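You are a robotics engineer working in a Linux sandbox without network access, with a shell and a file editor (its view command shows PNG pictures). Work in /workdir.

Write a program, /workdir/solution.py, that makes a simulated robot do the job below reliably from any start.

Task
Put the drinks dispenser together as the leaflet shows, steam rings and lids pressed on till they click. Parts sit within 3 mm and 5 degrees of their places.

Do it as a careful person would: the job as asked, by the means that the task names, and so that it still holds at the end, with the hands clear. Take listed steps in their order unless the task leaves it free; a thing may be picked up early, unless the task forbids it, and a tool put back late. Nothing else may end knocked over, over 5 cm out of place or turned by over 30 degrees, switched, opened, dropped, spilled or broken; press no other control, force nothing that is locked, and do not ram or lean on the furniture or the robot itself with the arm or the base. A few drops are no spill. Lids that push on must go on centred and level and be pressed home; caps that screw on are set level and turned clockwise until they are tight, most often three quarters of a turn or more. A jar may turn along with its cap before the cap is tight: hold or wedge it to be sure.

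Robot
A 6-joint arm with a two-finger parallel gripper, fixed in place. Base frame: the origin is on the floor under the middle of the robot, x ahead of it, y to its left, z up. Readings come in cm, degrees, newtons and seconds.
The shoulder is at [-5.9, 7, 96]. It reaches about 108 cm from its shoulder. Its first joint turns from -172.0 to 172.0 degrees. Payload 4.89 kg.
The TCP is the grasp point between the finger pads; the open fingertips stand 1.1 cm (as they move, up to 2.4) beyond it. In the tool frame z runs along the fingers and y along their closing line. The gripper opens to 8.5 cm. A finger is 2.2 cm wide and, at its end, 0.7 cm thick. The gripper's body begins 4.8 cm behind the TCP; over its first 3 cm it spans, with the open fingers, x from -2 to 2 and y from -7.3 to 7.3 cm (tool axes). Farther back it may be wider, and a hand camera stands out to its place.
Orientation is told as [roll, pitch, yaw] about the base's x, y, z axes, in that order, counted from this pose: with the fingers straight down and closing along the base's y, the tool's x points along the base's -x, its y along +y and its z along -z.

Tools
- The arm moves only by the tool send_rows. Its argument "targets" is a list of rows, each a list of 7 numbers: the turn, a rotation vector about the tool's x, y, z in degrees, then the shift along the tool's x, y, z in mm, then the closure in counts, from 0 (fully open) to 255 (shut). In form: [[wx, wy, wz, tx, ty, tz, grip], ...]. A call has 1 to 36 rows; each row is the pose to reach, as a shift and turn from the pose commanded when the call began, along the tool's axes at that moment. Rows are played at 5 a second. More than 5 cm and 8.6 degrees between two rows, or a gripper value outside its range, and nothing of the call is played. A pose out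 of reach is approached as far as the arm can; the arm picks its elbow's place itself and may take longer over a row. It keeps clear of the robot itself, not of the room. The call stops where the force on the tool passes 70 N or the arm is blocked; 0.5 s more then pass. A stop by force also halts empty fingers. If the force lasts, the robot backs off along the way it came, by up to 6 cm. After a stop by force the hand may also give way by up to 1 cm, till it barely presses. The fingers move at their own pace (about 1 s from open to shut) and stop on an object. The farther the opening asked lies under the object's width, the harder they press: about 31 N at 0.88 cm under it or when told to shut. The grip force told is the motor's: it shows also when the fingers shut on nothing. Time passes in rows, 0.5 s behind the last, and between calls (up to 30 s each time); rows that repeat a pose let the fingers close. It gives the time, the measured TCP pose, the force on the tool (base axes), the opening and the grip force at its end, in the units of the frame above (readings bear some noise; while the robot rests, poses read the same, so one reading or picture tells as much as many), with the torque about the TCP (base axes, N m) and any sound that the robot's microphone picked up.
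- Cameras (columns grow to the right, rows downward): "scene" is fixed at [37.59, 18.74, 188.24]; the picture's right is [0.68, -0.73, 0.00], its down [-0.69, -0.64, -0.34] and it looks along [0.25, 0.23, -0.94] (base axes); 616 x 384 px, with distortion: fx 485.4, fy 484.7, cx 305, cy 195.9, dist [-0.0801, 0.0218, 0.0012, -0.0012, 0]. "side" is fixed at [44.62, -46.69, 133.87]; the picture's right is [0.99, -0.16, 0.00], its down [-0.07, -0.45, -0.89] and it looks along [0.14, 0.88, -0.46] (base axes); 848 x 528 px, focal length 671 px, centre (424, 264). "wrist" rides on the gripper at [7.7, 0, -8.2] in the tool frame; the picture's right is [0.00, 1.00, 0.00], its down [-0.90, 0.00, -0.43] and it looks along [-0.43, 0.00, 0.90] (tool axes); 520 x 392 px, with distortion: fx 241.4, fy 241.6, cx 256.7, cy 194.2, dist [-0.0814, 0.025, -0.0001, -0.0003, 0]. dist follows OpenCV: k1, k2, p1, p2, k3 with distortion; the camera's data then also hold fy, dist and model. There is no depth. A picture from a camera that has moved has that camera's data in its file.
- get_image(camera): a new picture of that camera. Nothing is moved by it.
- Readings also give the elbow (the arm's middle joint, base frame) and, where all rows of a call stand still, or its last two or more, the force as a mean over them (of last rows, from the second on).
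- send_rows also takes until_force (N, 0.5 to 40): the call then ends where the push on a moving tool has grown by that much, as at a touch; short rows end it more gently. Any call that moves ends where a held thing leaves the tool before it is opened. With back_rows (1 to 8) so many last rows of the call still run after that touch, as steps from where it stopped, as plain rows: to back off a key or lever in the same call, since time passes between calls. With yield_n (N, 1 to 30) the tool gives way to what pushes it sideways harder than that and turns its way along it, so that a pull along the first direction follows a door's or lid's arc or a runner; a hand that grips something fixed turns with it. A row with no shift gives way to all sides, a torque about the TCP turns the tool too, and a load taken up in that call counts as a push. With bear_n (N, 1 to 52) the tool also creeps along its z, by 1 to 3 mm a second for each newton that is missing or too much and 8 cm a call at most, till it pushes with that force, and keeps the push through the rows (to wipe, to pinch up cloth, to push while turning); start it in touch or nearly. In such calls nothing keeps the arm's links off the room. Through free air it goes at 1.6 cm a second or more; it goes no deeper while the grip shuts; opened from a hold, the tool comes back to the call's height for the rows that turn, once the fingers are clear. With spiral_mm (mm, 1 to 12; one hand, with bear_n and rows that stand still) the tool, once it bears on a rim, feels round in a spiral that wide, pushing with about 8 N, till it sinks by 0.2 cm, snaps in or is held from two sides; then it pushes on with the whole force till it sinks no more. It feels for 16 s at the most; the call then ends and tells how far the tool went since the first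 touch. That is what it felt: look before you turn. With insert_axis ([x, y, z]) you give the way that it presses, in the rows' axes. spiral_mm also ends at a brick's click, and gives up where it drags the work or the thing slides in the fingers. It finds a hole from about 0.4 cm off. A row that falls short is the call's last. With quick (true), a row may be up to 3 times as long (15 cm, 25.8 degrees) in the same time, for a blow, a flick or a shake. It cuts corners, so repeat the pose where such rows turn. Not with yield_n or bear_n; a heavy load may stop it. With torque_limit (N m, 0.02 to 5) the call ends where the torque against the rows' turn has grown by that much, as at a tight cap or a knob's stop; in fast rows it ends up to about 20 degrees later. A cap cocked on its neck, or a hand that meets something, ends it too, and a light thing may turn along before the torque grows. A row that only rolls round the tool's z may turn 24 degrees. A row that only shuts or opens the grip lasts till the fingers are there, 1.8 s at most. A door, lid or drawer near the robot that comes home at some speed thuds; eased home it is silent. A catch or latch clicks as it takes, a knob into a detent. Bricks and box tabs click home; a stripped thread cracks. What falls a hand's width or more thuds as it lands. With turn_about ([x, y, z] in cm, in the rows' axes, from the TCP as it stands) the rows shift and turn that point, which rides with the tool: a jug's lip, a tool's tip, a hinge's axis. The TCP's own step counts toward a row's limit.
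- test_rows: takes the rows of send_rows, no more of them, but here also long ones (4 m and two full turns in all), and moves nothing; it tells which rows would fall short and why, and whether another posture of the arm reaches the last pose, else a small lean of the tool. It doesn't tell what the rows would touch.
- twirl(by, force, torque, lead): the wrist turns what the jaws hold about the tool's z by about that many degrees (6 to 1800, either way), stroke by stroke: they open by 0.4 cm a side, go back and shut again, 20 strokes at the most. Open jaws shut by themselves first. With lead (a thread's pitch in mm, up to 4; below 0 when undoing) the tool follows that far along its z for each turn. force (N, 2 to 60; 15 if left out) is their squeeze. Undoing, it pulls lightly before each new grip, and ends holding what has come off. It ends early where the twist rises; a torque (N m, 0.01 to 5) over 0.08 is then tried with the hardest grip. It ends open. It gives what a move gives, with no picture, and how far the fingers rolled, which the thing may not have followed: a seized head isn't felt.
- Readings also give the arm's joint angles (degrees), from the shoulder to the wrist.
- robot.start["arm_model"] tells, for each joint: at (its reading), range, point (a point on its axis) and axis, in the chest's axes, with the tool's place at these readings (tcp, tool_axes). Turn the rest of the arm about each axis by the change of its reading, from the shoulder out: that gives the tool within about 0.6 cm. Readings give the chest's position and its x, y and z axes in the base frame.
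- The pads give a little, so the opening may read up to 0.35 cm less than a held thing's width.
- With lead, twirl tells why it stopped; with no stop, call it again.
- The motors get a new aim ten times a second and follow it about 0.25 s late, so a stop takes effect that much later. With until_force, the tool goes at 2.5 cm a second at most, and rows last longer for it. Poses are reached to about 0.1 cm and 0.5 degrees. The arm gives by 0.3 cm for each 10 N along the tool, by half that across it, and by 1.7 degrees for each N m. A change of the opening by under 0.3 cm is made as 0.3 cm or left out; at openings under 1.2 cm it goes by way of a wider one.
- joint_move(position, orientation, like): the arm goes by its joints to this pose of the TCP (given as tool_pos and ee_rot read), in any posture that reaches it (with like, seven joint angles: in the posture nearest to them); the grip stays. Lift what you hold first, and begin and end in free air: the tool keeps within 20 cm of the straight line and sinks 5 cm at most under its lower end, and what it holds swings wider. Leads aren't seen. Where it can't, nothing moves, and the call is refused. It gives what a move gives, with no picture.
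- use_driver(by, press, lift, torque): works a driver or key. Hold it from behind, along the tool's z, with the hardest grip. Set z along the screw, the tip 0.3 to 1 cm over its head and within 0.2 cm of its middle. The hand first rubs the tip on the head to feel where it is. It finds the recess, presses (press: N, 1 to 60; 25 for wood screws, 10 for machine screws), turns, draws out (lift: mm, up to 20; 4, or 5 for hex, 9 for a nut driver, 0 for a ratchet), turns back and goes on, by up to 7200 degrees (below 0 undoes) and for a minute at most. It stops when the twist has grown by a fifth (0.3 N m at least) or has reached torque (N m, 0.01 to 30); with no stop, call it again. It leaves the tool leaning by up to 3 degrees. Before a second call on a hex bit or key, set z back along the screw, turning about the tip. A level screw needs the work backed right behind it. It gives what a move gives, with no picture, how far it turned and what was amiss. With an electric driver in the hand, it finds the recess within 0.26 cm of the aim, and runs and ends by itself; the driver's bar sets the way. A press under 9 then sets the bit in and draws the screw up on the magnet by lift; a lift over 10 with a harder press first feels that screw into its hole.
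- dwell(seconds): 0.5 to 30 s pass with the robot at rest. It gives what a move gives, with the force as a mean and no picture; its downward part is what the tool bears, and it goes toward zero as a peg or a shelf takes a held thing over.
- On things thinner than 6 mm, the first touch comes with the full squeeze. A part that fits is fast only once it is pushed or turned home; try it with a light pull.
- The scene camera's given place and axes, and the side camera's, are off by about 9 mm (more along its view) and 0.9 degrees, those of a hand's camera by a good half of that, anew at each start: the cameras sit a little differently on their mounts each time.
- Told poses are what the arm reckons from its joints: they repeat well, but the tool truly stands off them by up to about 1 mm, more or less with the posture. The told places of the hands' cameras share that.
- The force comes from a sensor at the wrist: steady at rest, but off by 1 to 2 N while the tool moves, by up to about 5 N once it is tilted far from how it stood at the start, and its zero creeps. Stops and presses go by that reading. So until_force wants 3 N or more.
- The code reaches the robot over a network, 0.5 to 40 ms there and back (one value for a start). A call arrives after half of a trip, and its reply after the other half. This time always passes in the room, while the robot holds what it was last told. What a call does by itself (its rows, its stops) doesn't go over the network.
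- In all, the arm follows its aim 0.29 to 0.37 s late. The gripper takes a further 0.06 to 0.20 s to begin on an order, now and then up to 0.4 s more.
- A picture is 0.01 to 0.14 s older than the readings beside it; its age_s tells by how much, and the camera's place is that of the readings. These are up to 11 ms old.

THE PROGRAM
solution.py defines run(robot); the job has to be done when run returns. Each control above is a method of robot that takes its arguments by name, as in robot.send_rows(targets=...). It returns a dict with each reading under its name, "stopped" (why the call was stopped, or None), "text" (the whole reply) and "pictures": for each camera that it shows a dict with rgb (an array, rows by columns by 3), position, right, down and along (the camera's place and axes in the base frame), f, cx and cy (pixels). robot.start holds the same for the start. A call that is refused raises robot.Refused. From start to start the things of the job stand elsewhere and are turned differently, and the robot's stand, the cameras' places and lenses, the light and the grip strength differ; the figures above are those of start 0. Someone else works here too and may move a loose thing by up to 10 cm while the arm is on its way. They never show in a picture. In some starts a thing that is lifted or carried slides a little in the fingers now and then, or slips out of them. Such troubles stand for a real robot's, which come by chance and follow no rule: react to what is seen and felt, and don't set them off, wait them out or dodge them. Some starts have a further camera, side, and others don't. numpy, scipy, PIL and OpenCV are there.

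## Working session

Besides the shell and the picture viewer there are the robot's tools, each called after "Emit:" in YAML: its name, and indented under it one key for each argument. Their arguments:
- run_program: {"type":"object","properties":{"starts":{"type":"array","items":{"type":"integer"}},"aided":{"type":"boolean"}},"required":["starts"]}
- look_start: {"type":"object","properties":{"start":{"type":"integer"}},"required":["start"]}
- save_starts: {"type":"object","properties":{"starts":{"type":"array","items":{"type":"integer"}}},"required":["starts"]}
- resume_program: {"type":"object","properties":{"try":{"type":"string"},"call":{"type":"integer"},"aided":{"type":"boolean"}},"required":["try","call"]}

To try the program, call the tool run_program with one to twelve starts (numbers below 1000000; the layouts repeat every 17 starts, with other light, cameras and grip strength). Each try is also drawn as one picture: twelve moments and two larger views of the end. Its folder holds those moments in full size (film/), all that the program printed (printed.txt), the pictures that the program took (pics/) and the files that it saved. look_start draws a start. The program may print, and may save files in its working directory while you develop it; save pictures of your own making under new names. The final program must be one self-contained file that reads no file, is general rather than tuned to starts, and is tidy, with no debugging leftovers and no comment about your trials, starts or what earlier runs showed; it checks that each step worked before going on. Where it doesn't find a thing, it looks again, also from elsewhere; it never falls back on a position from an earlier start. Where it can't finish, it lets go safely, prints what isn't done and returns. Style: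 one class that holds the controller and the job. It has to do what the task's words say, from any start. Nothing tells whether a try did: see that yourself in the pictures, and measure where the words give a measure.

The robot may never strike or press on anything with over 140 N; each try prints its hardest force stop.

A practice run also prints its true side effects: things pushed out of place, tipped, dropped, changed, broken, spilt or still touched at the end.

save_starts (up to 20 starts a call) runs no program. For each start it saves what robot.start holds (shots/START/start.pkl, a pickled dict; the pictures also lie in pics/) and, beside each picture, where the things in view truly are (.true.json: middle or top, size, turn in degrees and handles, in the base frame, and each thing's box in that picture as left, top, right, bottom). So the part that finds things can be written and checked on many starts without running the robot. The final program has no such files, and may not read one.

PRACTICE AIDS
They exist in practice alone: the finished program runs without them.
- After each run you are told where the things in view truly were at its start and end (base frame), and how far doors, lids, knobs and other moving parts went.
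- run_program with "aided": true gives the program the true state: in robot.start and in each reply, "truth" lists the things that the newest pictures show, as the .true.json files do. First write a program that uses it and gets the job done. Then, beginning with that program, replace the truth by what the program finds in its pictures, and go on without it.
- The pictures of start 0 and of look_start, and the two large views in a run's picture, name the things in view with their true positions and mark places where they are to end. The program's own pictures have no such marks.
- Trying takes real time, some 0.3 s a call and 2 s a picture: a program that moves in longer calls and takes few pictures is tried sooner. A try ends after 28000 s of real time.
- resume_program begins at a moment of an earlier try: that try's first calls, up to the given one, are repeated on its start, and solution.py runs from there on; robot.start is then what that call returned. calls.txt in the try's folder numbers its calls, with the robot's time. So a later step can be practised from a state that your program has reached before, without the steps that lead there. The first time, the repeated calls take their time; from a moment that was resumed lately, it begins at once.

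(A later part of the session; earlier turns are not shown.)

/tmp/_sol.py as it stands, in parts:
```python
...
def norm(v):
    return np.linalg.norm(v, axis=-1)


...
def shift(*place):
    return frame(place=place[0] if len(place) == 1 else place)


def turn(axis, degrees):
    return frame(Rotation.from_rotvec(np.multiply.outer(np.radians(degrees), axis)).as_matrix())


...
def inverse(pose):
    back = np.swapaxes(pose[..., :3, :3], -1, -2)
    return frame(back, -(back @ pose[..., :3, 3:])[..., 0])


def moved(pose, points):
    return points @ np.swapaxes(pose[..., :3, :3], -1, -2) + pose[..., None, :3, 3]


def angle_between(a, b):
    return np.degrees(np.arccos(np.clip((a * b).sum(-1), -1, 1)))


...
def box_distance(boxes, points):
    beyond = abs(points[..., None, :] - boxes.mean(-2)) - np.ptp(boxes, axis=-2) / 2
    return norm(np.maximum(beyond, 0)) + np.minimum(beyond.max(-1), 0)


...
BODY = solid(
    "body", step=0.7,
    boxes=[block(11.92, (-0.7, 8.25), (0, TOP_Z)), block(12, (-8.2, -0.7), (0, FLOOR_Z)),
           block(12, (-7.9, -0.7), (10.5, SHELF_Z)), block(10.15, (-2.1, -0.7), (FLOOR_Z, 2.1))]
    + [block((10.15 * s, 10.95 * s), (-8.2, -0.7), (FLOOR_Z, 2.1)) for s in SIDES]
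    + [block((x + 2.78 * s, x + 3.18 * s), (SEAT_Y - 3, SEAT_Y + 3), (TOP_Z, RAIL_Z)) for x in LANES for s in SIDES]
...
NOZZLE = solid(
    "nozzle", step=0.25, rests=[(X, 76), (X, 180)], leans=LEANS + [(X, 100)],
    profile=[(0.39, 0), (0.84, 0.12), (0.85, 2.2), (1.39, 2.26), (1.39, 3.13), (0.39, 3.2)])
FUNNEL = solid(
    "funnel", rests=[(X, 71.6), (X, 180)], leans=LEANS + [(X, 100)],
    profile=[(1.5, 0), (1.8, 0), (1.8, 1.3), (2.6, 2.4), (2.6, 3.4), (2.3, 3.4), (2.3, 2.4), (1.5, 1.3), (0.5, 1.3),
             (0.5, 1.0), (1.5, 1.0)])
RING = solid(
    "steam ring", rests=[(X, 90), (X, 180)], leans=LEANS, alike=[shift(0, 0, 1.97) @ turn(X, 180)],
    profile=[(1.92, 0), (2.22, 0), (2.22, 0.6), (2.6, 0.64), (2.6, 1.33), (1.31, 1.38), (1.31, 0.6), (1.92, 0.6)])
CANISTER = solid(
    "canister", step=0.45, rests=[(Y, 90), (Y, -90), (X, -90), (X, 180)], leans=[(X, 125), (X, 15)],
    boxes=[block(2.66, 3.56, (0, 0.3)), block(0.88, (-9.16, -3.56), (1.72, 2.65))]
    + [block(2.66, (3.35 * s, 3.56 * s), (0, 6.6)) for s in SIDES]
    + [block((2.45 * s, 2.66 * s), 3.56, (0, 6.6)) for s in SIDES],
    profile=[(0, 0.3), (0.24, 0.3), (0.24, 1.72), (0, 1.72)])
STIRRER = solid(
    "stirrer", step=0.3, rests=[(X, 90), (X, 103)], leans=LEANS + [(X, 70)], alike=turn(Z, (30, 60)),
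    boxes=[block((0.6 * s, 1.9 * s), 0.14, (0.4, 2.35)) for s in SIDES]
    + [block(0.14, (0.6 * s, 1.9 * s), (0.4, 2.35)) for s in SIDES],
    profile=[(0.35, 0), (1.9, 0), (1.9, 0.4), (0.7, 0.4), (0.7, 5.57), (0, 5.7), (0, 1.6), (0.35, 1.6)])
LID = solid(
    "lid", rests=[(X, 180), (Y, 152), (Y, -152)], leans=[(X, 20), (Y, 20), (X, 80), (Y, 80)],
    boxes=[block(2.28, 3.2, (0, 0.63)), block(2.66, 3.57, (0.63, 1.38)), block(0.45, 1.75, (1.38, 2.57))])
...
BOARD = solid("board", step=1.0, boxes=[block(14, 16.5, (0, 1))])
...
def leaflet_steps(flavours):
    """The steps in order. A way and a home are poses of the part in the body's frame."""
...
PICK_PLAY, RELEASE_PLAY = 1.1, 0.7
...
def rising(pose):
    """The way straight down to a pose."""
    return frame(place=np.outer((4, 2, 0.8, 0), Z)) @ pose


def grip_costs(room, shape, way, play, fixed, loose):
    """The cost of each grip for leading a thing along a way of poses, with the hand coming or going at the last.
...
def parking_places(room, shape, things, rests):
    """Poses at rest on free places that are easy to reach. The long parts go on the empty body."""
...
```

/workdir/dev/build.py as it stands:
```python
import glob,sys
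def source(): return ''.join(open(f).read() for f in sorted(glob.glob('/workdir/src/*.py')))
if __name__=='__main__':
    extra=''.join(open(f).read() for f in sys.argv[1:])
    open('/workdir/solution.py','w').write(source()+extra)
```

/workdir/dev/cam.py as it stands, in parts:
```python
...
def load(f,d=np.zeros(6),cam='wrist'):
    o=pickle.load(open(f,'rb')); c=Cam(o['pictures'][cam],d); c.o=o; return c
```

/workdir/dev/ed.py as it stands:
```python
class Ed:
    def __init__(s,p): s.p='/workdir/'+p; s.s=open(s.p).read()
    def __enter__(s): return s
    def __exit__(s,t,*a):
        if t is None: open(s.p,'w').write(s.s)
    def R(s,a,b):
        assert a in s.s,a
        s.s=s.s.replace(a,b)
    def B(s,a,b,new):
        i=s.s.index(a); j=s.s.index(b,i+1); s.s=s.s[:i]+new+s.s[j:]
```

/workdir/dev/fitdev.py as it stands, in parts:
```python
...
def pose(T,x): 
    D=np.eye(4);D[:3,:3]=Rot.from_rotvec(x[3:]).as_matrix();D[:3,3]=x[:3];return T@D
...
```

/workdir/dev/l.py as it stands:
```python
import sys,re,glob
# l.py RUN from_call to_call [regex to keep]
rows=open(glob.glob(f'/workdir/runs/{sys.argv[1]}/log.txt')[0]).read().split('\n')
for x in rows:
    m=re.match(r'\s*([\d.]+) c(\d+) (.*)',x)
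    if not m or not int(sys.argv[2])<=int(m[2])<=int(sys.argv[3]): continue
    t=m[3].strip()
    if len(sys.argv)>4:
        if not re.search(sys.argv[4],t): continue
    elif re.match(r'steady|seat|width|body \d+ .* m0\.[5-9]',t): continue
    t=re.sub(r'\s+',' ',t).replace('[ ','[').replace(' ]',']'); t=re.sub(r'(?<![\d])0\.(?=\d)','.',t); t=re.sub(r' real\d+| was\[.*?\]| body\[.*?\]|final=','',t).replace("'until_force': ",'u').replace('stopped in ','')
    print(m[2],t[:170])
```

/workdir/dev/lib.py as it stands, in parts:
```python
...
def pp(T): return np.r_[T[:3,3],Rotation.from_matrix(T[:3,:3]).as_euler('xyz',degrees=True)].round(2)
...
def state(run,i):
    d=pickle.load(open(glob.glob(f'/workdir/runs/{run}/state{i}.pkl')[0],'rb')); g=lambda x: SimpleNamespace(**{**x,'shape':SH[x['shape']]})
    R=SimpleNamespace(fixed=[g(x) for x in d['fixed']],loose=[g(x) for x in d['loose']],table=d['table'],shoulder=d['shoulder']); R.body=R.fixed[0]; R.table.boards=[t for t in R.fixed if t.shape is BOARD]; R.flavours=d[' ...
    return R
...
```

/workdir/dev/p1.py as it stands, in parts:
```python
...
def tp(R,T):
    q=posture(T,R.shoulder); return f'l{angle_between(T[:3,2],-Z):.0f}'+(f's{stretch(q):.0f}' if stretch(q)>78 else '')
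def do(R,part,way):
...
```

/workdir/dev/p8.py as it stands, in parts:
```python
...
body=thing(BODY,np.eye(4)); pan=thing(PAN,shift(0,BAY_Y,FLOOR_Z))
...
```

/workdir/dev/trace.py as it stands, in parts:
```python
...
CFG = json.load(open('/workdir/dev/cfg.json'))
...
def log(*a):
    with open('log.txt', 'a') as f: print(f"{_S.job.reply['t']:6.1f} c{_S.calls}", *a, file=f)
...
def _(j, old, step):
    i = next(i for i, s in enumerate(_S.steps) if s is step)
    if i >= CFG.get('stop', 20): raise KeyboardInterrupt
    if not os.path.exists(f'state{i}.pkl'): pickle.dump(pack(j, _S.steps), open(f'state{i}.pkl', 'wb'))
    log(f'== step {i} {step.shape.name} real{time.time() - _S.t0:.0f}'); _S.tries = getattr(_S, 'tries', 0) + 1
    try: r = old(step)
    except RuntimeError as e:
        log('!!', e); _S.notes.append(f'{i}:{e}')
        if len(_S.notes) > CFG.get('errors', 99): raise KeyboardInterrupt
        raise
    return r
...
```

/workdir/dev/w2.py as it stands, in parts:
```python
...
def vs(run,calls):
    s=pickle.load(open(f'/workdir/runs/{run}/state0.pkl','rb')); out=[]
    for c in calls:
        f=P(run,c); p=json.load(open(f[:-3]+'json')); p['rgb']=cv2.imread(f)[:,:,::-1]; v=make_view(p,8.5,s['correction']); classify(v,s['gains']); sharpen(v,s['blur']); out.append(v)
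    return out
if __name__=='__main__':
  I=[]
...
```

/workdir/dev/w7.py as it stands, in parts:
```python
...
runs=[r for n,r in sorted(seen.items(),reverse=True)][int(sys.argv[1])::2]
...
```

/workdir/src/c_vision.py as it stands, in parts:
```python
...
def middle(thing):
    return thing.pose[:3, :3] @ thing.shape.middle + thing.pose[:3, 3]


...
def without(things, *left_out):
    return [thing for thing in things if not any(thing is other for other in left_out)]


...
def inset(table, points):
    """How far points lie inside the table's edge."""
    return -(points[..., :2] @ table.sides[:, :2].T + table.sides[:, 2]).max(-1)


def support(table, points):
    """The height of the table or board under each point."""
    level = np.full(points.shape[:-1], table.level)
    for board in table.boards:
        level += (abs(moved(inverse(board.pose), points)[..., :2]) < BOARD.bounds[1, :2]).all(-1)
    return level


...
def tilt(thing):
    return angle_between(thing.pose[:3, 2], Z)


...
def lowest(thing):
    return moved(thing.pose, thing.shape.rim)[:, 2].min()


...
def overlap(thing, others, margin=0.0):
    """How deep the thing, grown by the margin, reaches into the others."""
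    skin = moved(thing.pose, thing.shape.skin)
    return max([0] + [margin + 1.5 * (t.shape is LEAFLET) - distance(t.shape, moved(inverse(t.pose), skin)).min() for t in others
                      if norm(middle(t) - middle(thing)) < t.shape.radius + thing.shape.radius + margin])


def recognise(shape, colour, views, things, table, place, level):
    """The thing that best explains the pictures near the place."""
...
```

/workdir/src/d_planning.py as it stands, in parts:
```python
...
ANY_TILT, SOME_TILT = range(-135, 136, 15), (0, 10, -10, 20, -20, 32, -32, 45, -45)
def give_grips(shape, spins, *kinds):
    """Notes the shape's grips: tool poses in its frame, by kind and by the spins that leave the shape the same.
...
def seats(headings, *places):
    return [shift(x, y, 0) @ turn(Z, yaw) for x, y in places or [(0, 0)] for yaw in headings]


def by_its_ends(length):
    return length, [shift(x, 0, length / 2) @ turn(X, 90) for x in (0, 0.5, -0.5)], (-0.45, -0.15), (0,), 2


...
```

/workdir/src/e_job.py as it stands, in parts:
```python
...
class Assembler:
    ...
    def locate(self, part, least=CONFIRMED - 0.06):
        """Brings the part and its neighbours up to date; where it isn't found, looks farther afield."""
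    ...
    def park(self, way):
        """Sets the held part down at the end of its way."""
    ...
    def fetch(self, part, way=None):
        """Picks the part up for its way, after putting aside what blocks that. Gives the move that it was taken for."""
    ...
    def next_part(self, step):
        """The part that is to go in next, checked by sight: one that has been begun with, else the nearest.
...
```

View /tmp/a.png

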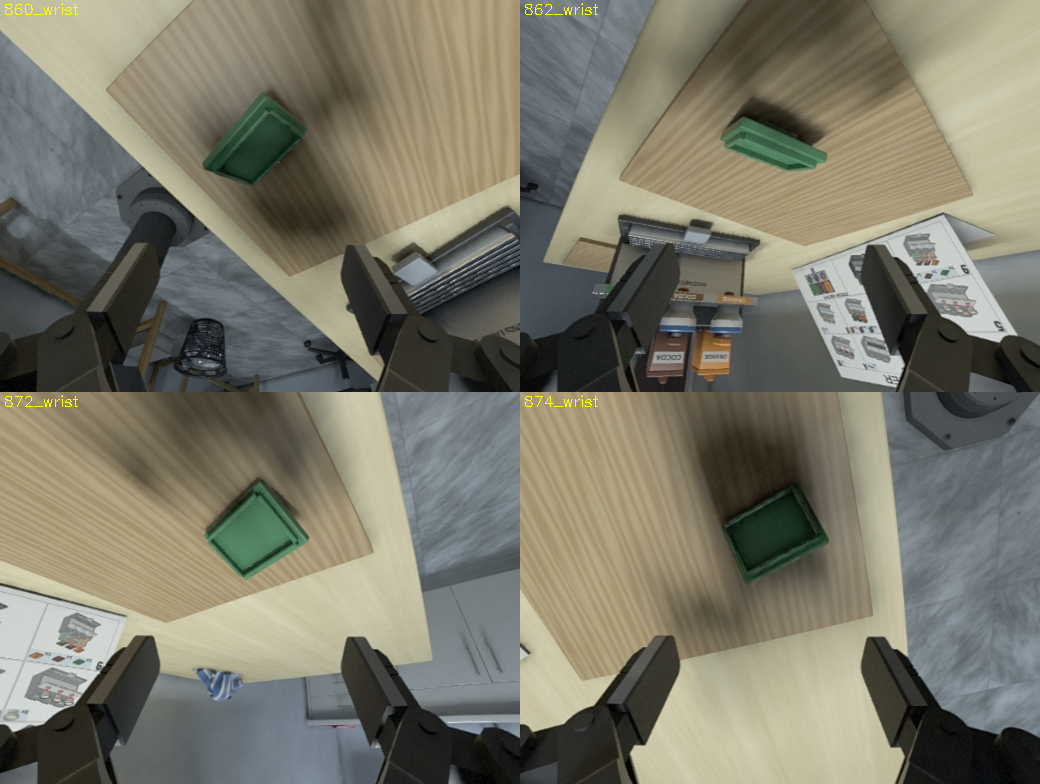

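```bash
cd /workdir/dev && cat > w11.py <<'EOF'
from lib import *
from w2 import vs
src=open('p1.py').read(); exec(src[src.index('def tp('):src.index("if __name__")])
R=state('030_start72',19); part=next(t for t in R.loose if t.shape is LID); S=leaflet_steps(R.flavours)
V=vs('030_start72',(801,803,813,815)); O=[t for t in R.fixed if t.shape is not BOARD]
s=recognise(LID,'green',V,O,R.table,np.array([33.2,71.2,76.3]),75); print(s.match,pp(s.pose),middle(s),lowest(s)); part.pose=s.pose
c=grip_costs(R,LID,rising(part.pose),PICK_PLAY,R.fixed,[]).min(1)
phi=angle_between(LID.grips[:,0,:3,2],-Z)
for w,p,x in zip(LID.widths,phi,c):
    if np.isfinite(x) or p>100: print(w,round(p),round(x,1),end=' | ')
print()
print(sorted(set(zip(LID.widths.tolist(),phi.round().tolist()))))
print(do(R,part,R.body.pose@S[19].way))
EOF
python w11.py
```

```text
0.5367795493231856 [ 33.72  70.85  77.47 180.    28.   -31.67] [33.21 71.17 76.33] 74.98690517174637
5.4 135 inf | 5.4 120 inf | 5.4 105 inf | 5.4 105 inf | 5.4 120 inf | 5.4 135 inf | 7.2 135 0.9 | 7.2 120 2.5 | 7.2 105 inf | 7.2 105 inf | 7.2 120 2.5 | 7.2 135 0.9 | 
[(1.0, 0.0), (1.0, 10.0), (1.0, 20.0), (1.0, 32.0), (1.0, 45.0), (3.5, 0.0), (3.5, 10.0), (3.5, 20.0), (3.5, 32.0), (3.5, 45.0), (5.4, 0.0), (5.4, 15.0), (5.4, 30.0), (5.4, 45.0), (5.4, 60.0), (5.4, 75.0), (5.4, 90.0), (5.4, 105.0), (5.4, 120.0), (5.4, 135.0), (7.2, 0.0), (7.2, 15.0), (7.2, 30.0), (7.2, 45.0), (7.2, 60.0), (7.2, 75.0), (7.2, 90.0), (7.2, 105.0), (7.2, 120.0), (7.2, 135.0)]
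FAIL
```

```bash
cd /workdir/dev && cat mc1.py; cat > /tmp/e1.py <<'EOF'
from ed import Ed
with Ed('src/b_shapes.py') as e:
    e.R('"lid", rests=[(X, 180), (Y, 152), (Y, -152)], leans=[(X, 20), (Y, 20), (X, 80), (Y, 80)],','"lid", rests=[(Y, 90), (Y, -90), (X, 180), (Y, 152), (Y, -152)], leans=[(X, 20), (Y, 20), (X, 80)],')
EOF
PYTHONPATH=. python /tmp/e1.py; time python w11.py | tail -1
```

```text
from lib import *
src=open('p1.py').read(); exec(src[src.index('def tp('):src.index("if __name__")])
seen={}
for d in sorted(glob.glob('/workdir/runs/02[4-9]_start*')):
    if os.path.exists(d+'/state2.pkl') if (os:=__import__('os')) else 0: seen[int(d.split('start')[1])%17]=d.split('/')[-1]
which={'pan':(PAN,0),'grid':(GRID,1)}[sys.argv[1]]; shape,i=which
if shape is PAN:
    give_grips(PAN, 1, (3.5, seats((90, 270), (0, -5.9), (0, -5.0)), (0.2,), SOME_TILT, 0),
           (5.6, seats((0, 180), (4, 0), (-4, 0), (7, 0), (-7, 0)), (0.2,), range(-60, 61, 20), 3),
           (4.62, seats((0,180),(0,-4.85)),(0.45,),SOME_TILT,2),(0.25,seats((90,270),(9.85,0),(-9.85,0)),(0.45,),SOME_TILT,4))
rng=np.random.default_rng(0); tot=0; stats={}
for L,run in sorted(seen.items()):
    R=state(run,i); part=next(t for t in R.loose if t.shape is shape); p0=part.pose; lo=without(R.loose,part); out=''; n=0
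    for k in range(400):
        d=rng.uniform(2,10)*bearing(rng.uniform(0,360)); part.pose=shift(d)@p0
        if overlap(part,[t for t in R.fixed+lo if t.shape is not BOARD],0.2)>0 or support(R.table,middle(part)[None])[0]!=support(R.table,middle(put(part,p0))[None])[0]: continue
        c=grip_costs(R,shape,rising(part.pose),PICK_PLAY,R.fixed,lo).min(1); n+=1
        key=tuple(' -+'[int(m<20)+int(np.isfinite(m))] for w in np.unique(shape.widths) for m in [c[shape.widths==w].min()]); stats[key]=stats.get(key,0)+1
        if n>=12: break
print(np.unique(shape.widths)); [print(k,v) for k,v in sorted(stats.items(),key=lambda x:-x[1])]
15(l17>l45)P76;5
real	0m12.997s
user	0m11.925s
sys	0m0.145s
```

```bash
cd /workdir/dev && cat > mc2.py <<'EOF'
from lib import *
import os
src=open('p1.py').read(); exec(src[src.index('def tp('):src.index("if __name__")])
seen={}
for d in sorted(glob.glob('/workdir/runs/02[4-9]_start*')+glob.glob('/workdir/runs/030_start*')):
    if os.path.exists(d+'/state19.pkl') and os.path.exists(d+'/state0.pkl'): seen[int(d.split('start')[1])%17]=d.split('/')[-1]
rng=np.random.default_rng(int(sys.argv[1])); runs=list(seen.values())
T={'noz':(NOZZLE,2),'fun':(FUNNEL,5),'ring':(RING,8),'can':(CANISTER,11),'sti':(STIRRER,14),'lid':(LID,17)}
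for name in sys.argv[3:]:
  shape,i0=T[name]
  for ri,rest in enumerate(shape.rests):
    if ri==0: continue
    res=[]
    for k in range(int(sys.argv[2])):
        run=runs[rng.integers(len(runs))]; i=i0+int(rng.integers(3))
        try: R=state(run,i)
        except Exception: continue
        S=leaflet_steps(R.flavours); st=S[i]
        part=next(t for t in R.loose if t.shape is shape and t.colour==st.colour); lo=without(R.loose,part); a,b=middle(part),middle(R.body)
        for _ in range(200):
            p=a+rng.uniform(0,1)*(b-a)+rng.normal(size=3)*4; pose=turn(Z,rng.uniform(0,360))@rest@shift(-shape.middle)
            p[2]=support(R.table,p[None])[0]-moved(pose,shape.rim)[:,2].min(); part.pose=shift(p)@pose
            if inset(R.table,p[None])[0]>3 and overlap(part,R.fixed+lo)<0.05 and abs(moved(inverse(R.body.pose),p[None])[0,:2]/(12,8.3)).max()>1: break
        p=middle(part); g=box_distance(BODY.bounds[None],moved(inverse(R.body.pose),p[None]))[0,0]
        o=do(R,part,R.body.pose@st.way); res.append(o if 'FAIL' not in o and 'LOOP' not in o and 'NOROUTE' not in o else f'**{o} {run} i{i} r{norm(p[:2]-R.shoulder[:2]):.0f} gap{g:.1f}**')
    print(name,ri,sum('**' in o for o in res),'of',len(res),[o for o in res if '**' in o],flush=True)
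EOF
export OMP_NUM_THREADS=1 OPENBLAS_NUM_THREADS=1; (timeout 560 python mc2.py 1 10 lid can > /tmp/m1.txt 2>&1 &) ; timeout 560 python mc2.py 2 10 noz fun ring sti > /tmp/m2.txt 2>&1; sleep 5; cat /tmp/m1.txt /tmp/m2.txt
```

```text
lid 1 0 of 10 []
lid 2 0 of 10 []
lid 3 10 of 10 ['**FAILpick 029_start73 i18 r46 gap13.0**', '**FAIL 030_start81 i18 r59 gap12.5**', '**FAILpick 030_start76 i19 r66 gap24.5**', '**FAILpick 030_start66 i19 r74 gap8.1**', '**FAILpick 028_start52 i19 r76 gap17.3**', '**FAILpick 028_start52 i18 r70 gap6.8**', '**FAILpick 029_start73 i17 r52 gap18.0**', '**FAILpick 030_start72 i19 r72 gap21.7**', '**FAILpick 030_start66 i19 r79 gap18.3**', '**FAILpick 030_start77 i17 r67 gap27.0**']
lid 4 1 of 10 ['**FAILpick 030_start80 i19 r67 gap5.3**']
lid 5 1 of 10 ['**FAILpick 030_start79 i18 r64 gap3.9**']
can 1 1 of 10 ['**FAILpick 030_start72 i13 r95 gap24.2**']
can 2 0 of 10 []
noz 1 0 of 10 []
noz 2 0 of 10 []
fun 1 0 of 10 []
fun 2 0 of 10 []
ring 1 0 of 10 []
ring 2 10 of 10 ['**FAILpick 029_start73 i9 r55 gap6.6**', '**FAILpick 029_start73 i8 r59 gap12.8**', '**FAILpick 030_start81 i8 r73 gap11.2**', '**FAILpick 030_start74 i10 r76 gap33.0**', '**FAILpick 029_start51 i9 r72 gap5.5**', '**FAILpick 030_start82 i10 r69 gap20.9**', '**FAILpick 030_start80 i8 r59 gap9.5**', '**FAILpick 030_start79 i9 r60 gap6.8**', '**FAILpick 030_start77 i9 r69 gap14.6**', '**FAILpick 029_start51 i8 r67 gap6.3**']
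sti 1 0 of 10 []
sti 2 0 of 10 []
```

```bash
cd /workdir/dev && cat > /tmp/e1.py <<'EOF'
from ed import Ed
with Ed('src/d_planning.py') as e:
    e.R('''give_grips(BODY, 1,''','''def upturned(width, yaw):
    """Grips on the plate of a ring or lid that lies upside down."""
    return width, [shift(0, 0, 1.38) @ turn(Z, yaw) @ turn(X, 180)], (0.15,), (0, 32, -32, 45, -45, 55, -55), 1


give_grips(BODY, 1,''')
    e.R('ANY_TILT, 0), by_its_ends(1.4))','ANY_TILT, 0), by_its_ends(1.4), upturned(5.2, 0))')
    e.R('(7.2, seats([0]), (0.65,), ANY_TILT, 0.9))','(7.2, seats([0]), (0.65,), ANY_TILT, 0.9), upturned(5.4, 90), upturned(7.2, 0))')
EOF
PYTHONPATH=. python /tmp/e1.py
sed -i 's/if ri==0: continue/if ri==0 or (len(name_r)>1 and str(ri) not in name_r[1]): continue/; s/^for name in sys.argv\[3:\]:/for name_r in [a.split(":") for a in sys.argv[3:]]:\n  name=name_r[0]/; s/\[o for o in res if .\*\*. in o\],flush/res,flush/' mc2.py
export OMP_NUM_THREADS=1 OPENBLAS_NUM_THREADS=1; (timeout 560 python mc2.py 1 6 can:34  > /tmp/m1.txt 2>&1 &) ; timeout 560 python mc2.py 2 8 ring:2 lid:345 > /tmp/m2.txt 2>&1; sleep 5; cat /tmp/m1.txt /tmp/m2.txt
```

```text
can 3 0 of 6 ['5', '13(l30>l30)P73;4', '[cani0P60;]10(l0>l0)P77;4', '11(l0>l0)P75;4', '[cani9(l30>l60)P59;]5', '4']
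can 4 0 of 6 ['[cani1P72;]18(l45>l45)P78;6(l60>l30)', '22(l45>l45)P76;11(l45>l45)P71;0', '16(l45>l45)P75;4', '15(l45>l45)P76;4', '22(l45>l45)P76;11(l45>l45)P71;0', '15(l45>l45)P75;4']
ring 2 0 of 8 ['18(l45>l45)P73;6', '18(l45>l45)P76;6', '18(l55>l35)P79;6', '18(l45>l45)P74;6', '25(l45>l45)P71;13(l45>l45)P71;3', '19(l45>l45)P77;6', '18(l45>l45)P75;6', '18(l45>l45)P75;6']
lid 3 0 of 8 ['16(l45>l45)P69;5', '15(l55>l35)P69;5', '16(l55>l35)P80;5', '16(l45>l45)P74;5', '15(l45>l45)P57;5', '16(l45>l45)P76;5', '15(l45>l45)P68;5', '15(l45>l45)P73;5']
lid 4 0 of 8 ['14(l27>l35)P71;5', '14(l27>l35)P70;5', '13(l27>l35)P76;5', '14(l27>l35)P76;5', '13(l27>l35)P74;5', '14(l27>l35)P80;5', '13(l27>l35)P73;5', '15(l17>l45)P73;5']
lid 5 1 of 8 ['14(l27>l35)P71;5', '14(l27>l35)P76;5', '13(l27>l35)P59;5', '**FAILpick 029_start73 i17 r58 gap4.1**', '13(l27>l35)P72;5', '14(l27>l35)P73;5', '14(l27>l35)P75;5', '14(l27>l35)P74;5']
```

```bash
cd /workdir/dev && python - <<'EOF'
s=open('trace.py').read()
s=s.replace('''    log(f'== step {i} {step.shape.name} real''','''    if i in CFG.get('flip', []):
        CFG['flip'].remove(i); t = j.next_part(step); rest = next(r for r in t.shape.rests if r[2, 2] < -0.99); log('FLIP')
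        goal = rising(parking_places(j.room, t.shape, without(j.things, t), [rest])[0])
        for _ in range(4):
            m = j.fetch(t, goal); j.park(m.way); j.locate(t)
            if tilt(t) > 140: break
        t.step = step; log('FLIPPED', tilt(t))
    log(f'== step {i} {step.shape.name} real''')
open('trace.py','w').write(s)
EOF
echo '{"stop":20,"errors":8,"keep":0,"verbose":0,"drop":0,"resume":"/workdir/runs/030_start72/state19.pkl"}' > cfg.json; cd .. && python dev/build.py dev/trace.py; sed -n 785,790p runs/030_start72/calls.txt | cut -c1-150; python -c "
import pickle
for r in ('030_start77','030_start78'):
  print(pickle.load(open(f'runs/{r}/state8.pkl','rb'))['calls'])"
```

```text
785 1536.1 s get_image
786 1539.2 s send_rows
787 1539.2 s get_image
788 1544.8 s send_rows
789 1544.8 s get_image
790 1548.4 s send_rows
309
213
```

Emit:
resume_program:
  try: "030_start72"
  call: 787
  aided: true

```text
start 72: the program ran to its end; ended at 1742 s after 98 calls; force stops 0; side effects: none; picture: runs/031_start72/film.png
truly, at the start (base frame, cm): drinks dispenser body middle [61.7, 53.6, 81.9], turned -133.0 degrees; drip pan middle [92.5, 40.9, 75.7], turned -45.0 degrees; drip grid middle [84.3, 34.1, 75.5], turned -45.0 degrees; red nozzle middle [72.2, 47.3, 75.2], turned -133.0 degrees; mixing funnel middle [73.1, 35.6, 76.7], turned -45.0 degrees; orange canister middle [55.2, 75.0, 78.3], turned -45.0 degrees; powder stirrer middle [24.8, 85.6, 75.3], turned -119.0 degrees; red nozzle middle [104.8, 30.2, 75.2], turned -99.0 degrees; mixing funnel middle [79.5, 29.3, 76.7], turned -45.0 degrees; cocoa canister middle [48.8, 81.3, 78.3], turned -45.0 degrees; powder stirrer middle [38.5, 72.1, 77.8], turned -139.0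 degrees; red nozzle middle [97.6, 24.2, 75.6], turned 90.0 degrees; mixing funnel middle [85.8, 22.9, 76.7], turned -45.0 degrees; tea canister middle [45.2, 93.7, 78.3], turned -150.0 degrees; powder stirrer middle [47.3, 67.1, 77.8], turned -45.0 degrees; steam ring middle [68.3, 30.8, 75.7], turned -45.0 degrees
truly, at the end (base frame, cm): drinks dispenser body middle [64.2, 53.9, 81.9], turned -117.0 degrees; drip pan middle [57.9, 57.2, 75.9], turned -117.0 degrees; drip grid middle [59.9, 56.3, 76.5], turned 63.0 degrees; mixing funnel middle [63.9, 63.0, 87.4], turned -128.0 degrees; orange canister middle [68.7, 60.4, 92.3], turned -117.0 degrees; powder stirrer middle [64.2, 45.2, 92.2], turned -27.0 degrees; red nozzle middle [56.8, 49.1, 85.1], turned 4.0 degrees; mixing funnel middle [60.2, 56.1, 87.4], turned 21.0 degrees; cocoa canister middle [65.2, 53.5, 92.3], turned -117.0 degrees; powder stirrer middle [67.6, 52.3, 92.2], turned 153.0 degrees; red nozzle middle [60.2, 56.1, 85.1], turned 116.0 degrees; mixing funnel middle [56.9, 49.0, 87.4], turned -26.0 degrees; tea canister middle [61.6, 46.5, 92.3], turned -117.0 degrees; powder stirrer middle [71.2, 59.2, 92.2], turned -27.0 degrees; steam ring middle [63.9, 63.0, 89.2], turned -26.0 degrees; orange canister lid middle [71.2, 59.2, 96.3], turned 63.0 degrees
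The dispenser is assembled.
t1742 real1639 cpu31 rss134
```

```bash
cd /workdir/dev && python l.py 031_start72 0 9999 | head -60
```

```text
764 == step 19 lid
769 refit lid v2 m.02 e-3.9 g.07 tilt14 [0. -.05 .04] #2
777 refit lid v6 m.03 e-6.8 g.10 tilt14 [-.01 -.08 .06] #4
777 located lid m.66 [33.18 71.12 76.43] tilt151
781 refit lid v2 m.58 e6.2 g.58 tilt150 [.06 .05 -.09]
781 located lid m.58 [33.25 71.16 76.32] tilt150
781 grasp lid green False cost13.4 w7.2 lean25 phi125 st67
785 refit lid v1 m.49 e3.2 g.49 tilt149 [-.01 -.03 -0.] #5
793 hold lid m.46 w7.2 [.4 .01 -.37] [-.04 -6.52 .19] #6
795 > {u5} row 7: touch [-.5 -.9 -1.7]
795 feel short .37 [.04 -.01 -.37]
797 == step 19 lid
802 refit lid v2 m.12 e-2.4 g.19 tilt98 [.11 -.16 -.63] #8
802 located lid m.62 [38.48 66.82 76.27] tilt180
806 refit lid v2 m.61 e6.6 g.61 flat [-.04 .02 0.]
806 located lid m.61 [38.44 66.84 76.27] tilt180
806 grasp lid green False cost15.3 w7.2 lean55 phi125 st72
811 refit lid v1 m.67 e5.5 g.67 flat [0. -.01 0.] #9
819 hold lid m.43 w7.2 [.06 .01 0.] [-.02 .05 .02] #10
821 feel short .26 [.04 -.06 -.25]
823 == step 19 lid
828 refit lid v2 m.67 e8.1 g.67 flat [.03 .06 0.]
828 located lid m.67 [35.7 69.6 77.65] tilt90
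828 grasp lid green True cost4.7 w3.5 lean45 phi45 st59
832 refit lid v1 m.74 e6.1 g.74 flat [-.02 -.02 0.] #11
839 hold lid m.58 w3.6 [-.15 0. .03] [-.03 -4. .11] #12
842 feel short .27 [-.01 .04 -.27]
842 lead_in True tool-way [.03 .03 .17]
843 > {} mean force: [1.19, -2.13, -2.45] | heard: snap [1.1 -2.3 -3.1]
845 refit lid v1 m.64 e4.6 g.64 tilt0 [-.02 .05 .08] #13
845 home? True [-.05 -.03 .07 .02 .36 .58]
850 > {u28} row 17: touch [1.1 -1.3 .3]
850 feel short 2.28 [-.04 -.05 -2.28]
852 press True
861 refit lid v4 m.74 e12.5 g.74 tilt0 [.02 -0. .02]
861 refit lid v4 m.69 e11.5 g.69 tilt0 [.2 -.01 0.]
861 refit lid v4 m.83 e14.9 g.83 tilt0 [-.02 -.02 -.06]
861 refit stirrer v4 m.00 e-.0 g.00 tilt0 [0. 0. 0.] true[.11 -.11 .1]
861 refit stirrer v4 m.00 e-.0 g.00 tilt0 [0. 0. 0.] true[-.05 -.11 .11]
861 refit stirrer v4 m.00 e-.0 g.00 tilt1 [0. 0. 0.] true[.02 -.06 .09]
861 refit ring v4 m.76 e8.6 g.76 tilt1 [.22 -.18 -.08]
861 refit ring v4 m.75 e8.5 g.75 tilt0 [.08 .03 -.06]
861 refit ring v4 m.78 e9.3 g.78 tilt0 [.09 -.12 -.08] true[.06 -.11 .04]
861 refit grid v4 m.67 e11.7 g.67 tilt3 [-.15 .06 .21] true[.17 -.12 -.24]
861 look_over 20 20
```

View /workdir/runs/031_start72/film.png

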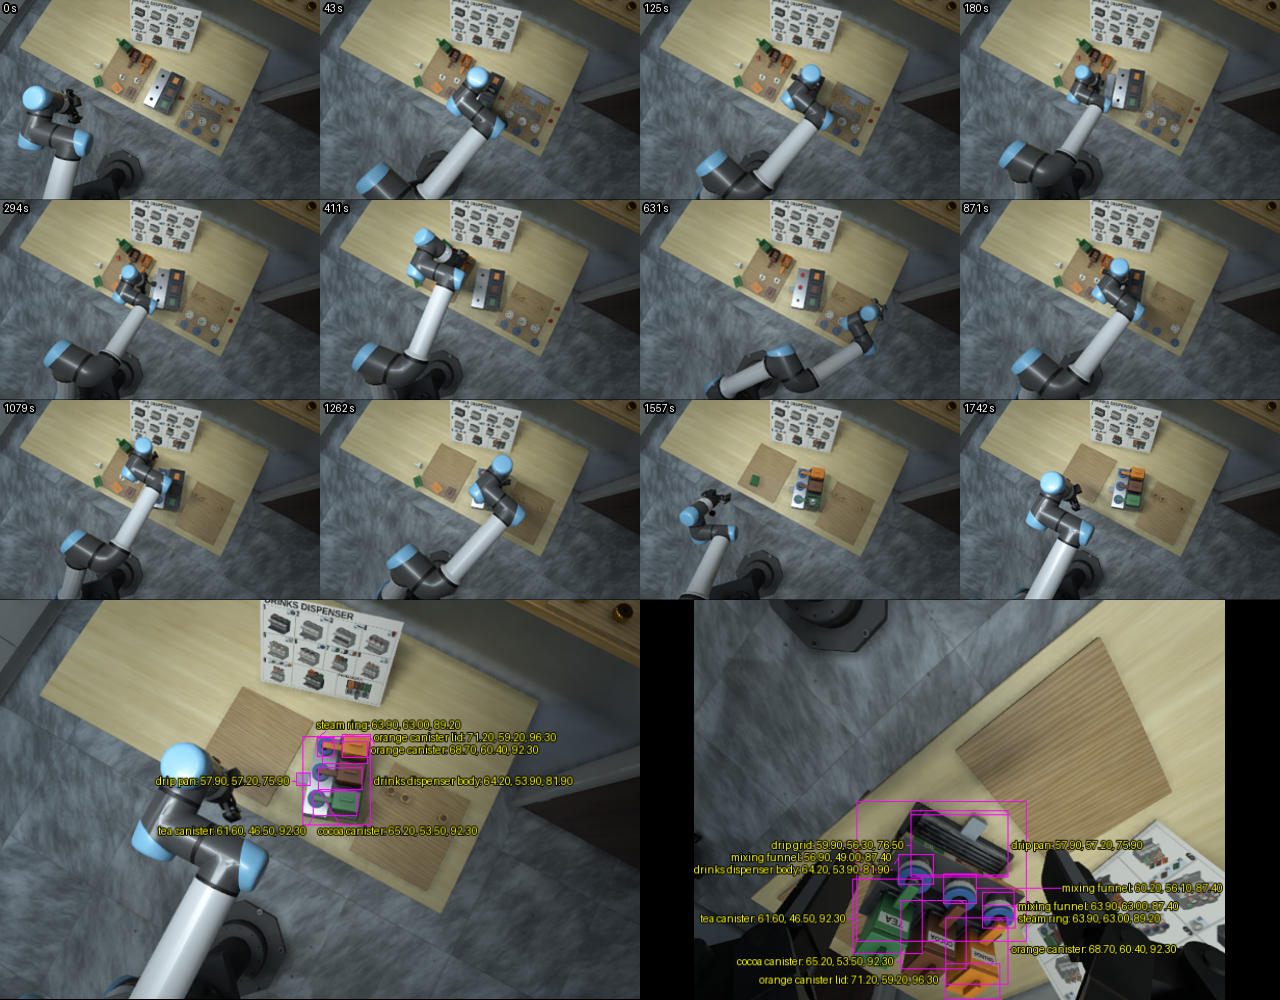

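```bash
cd /workdir && echo '{"stop":20,"errors":30,"keep":1,"verbose":0,"drop":0,"flip":[9]}' > dev/cfg.json && python dev/build.py dev/trace.py && cp -r src /tmp/src_032
```

```text
(no output)
```

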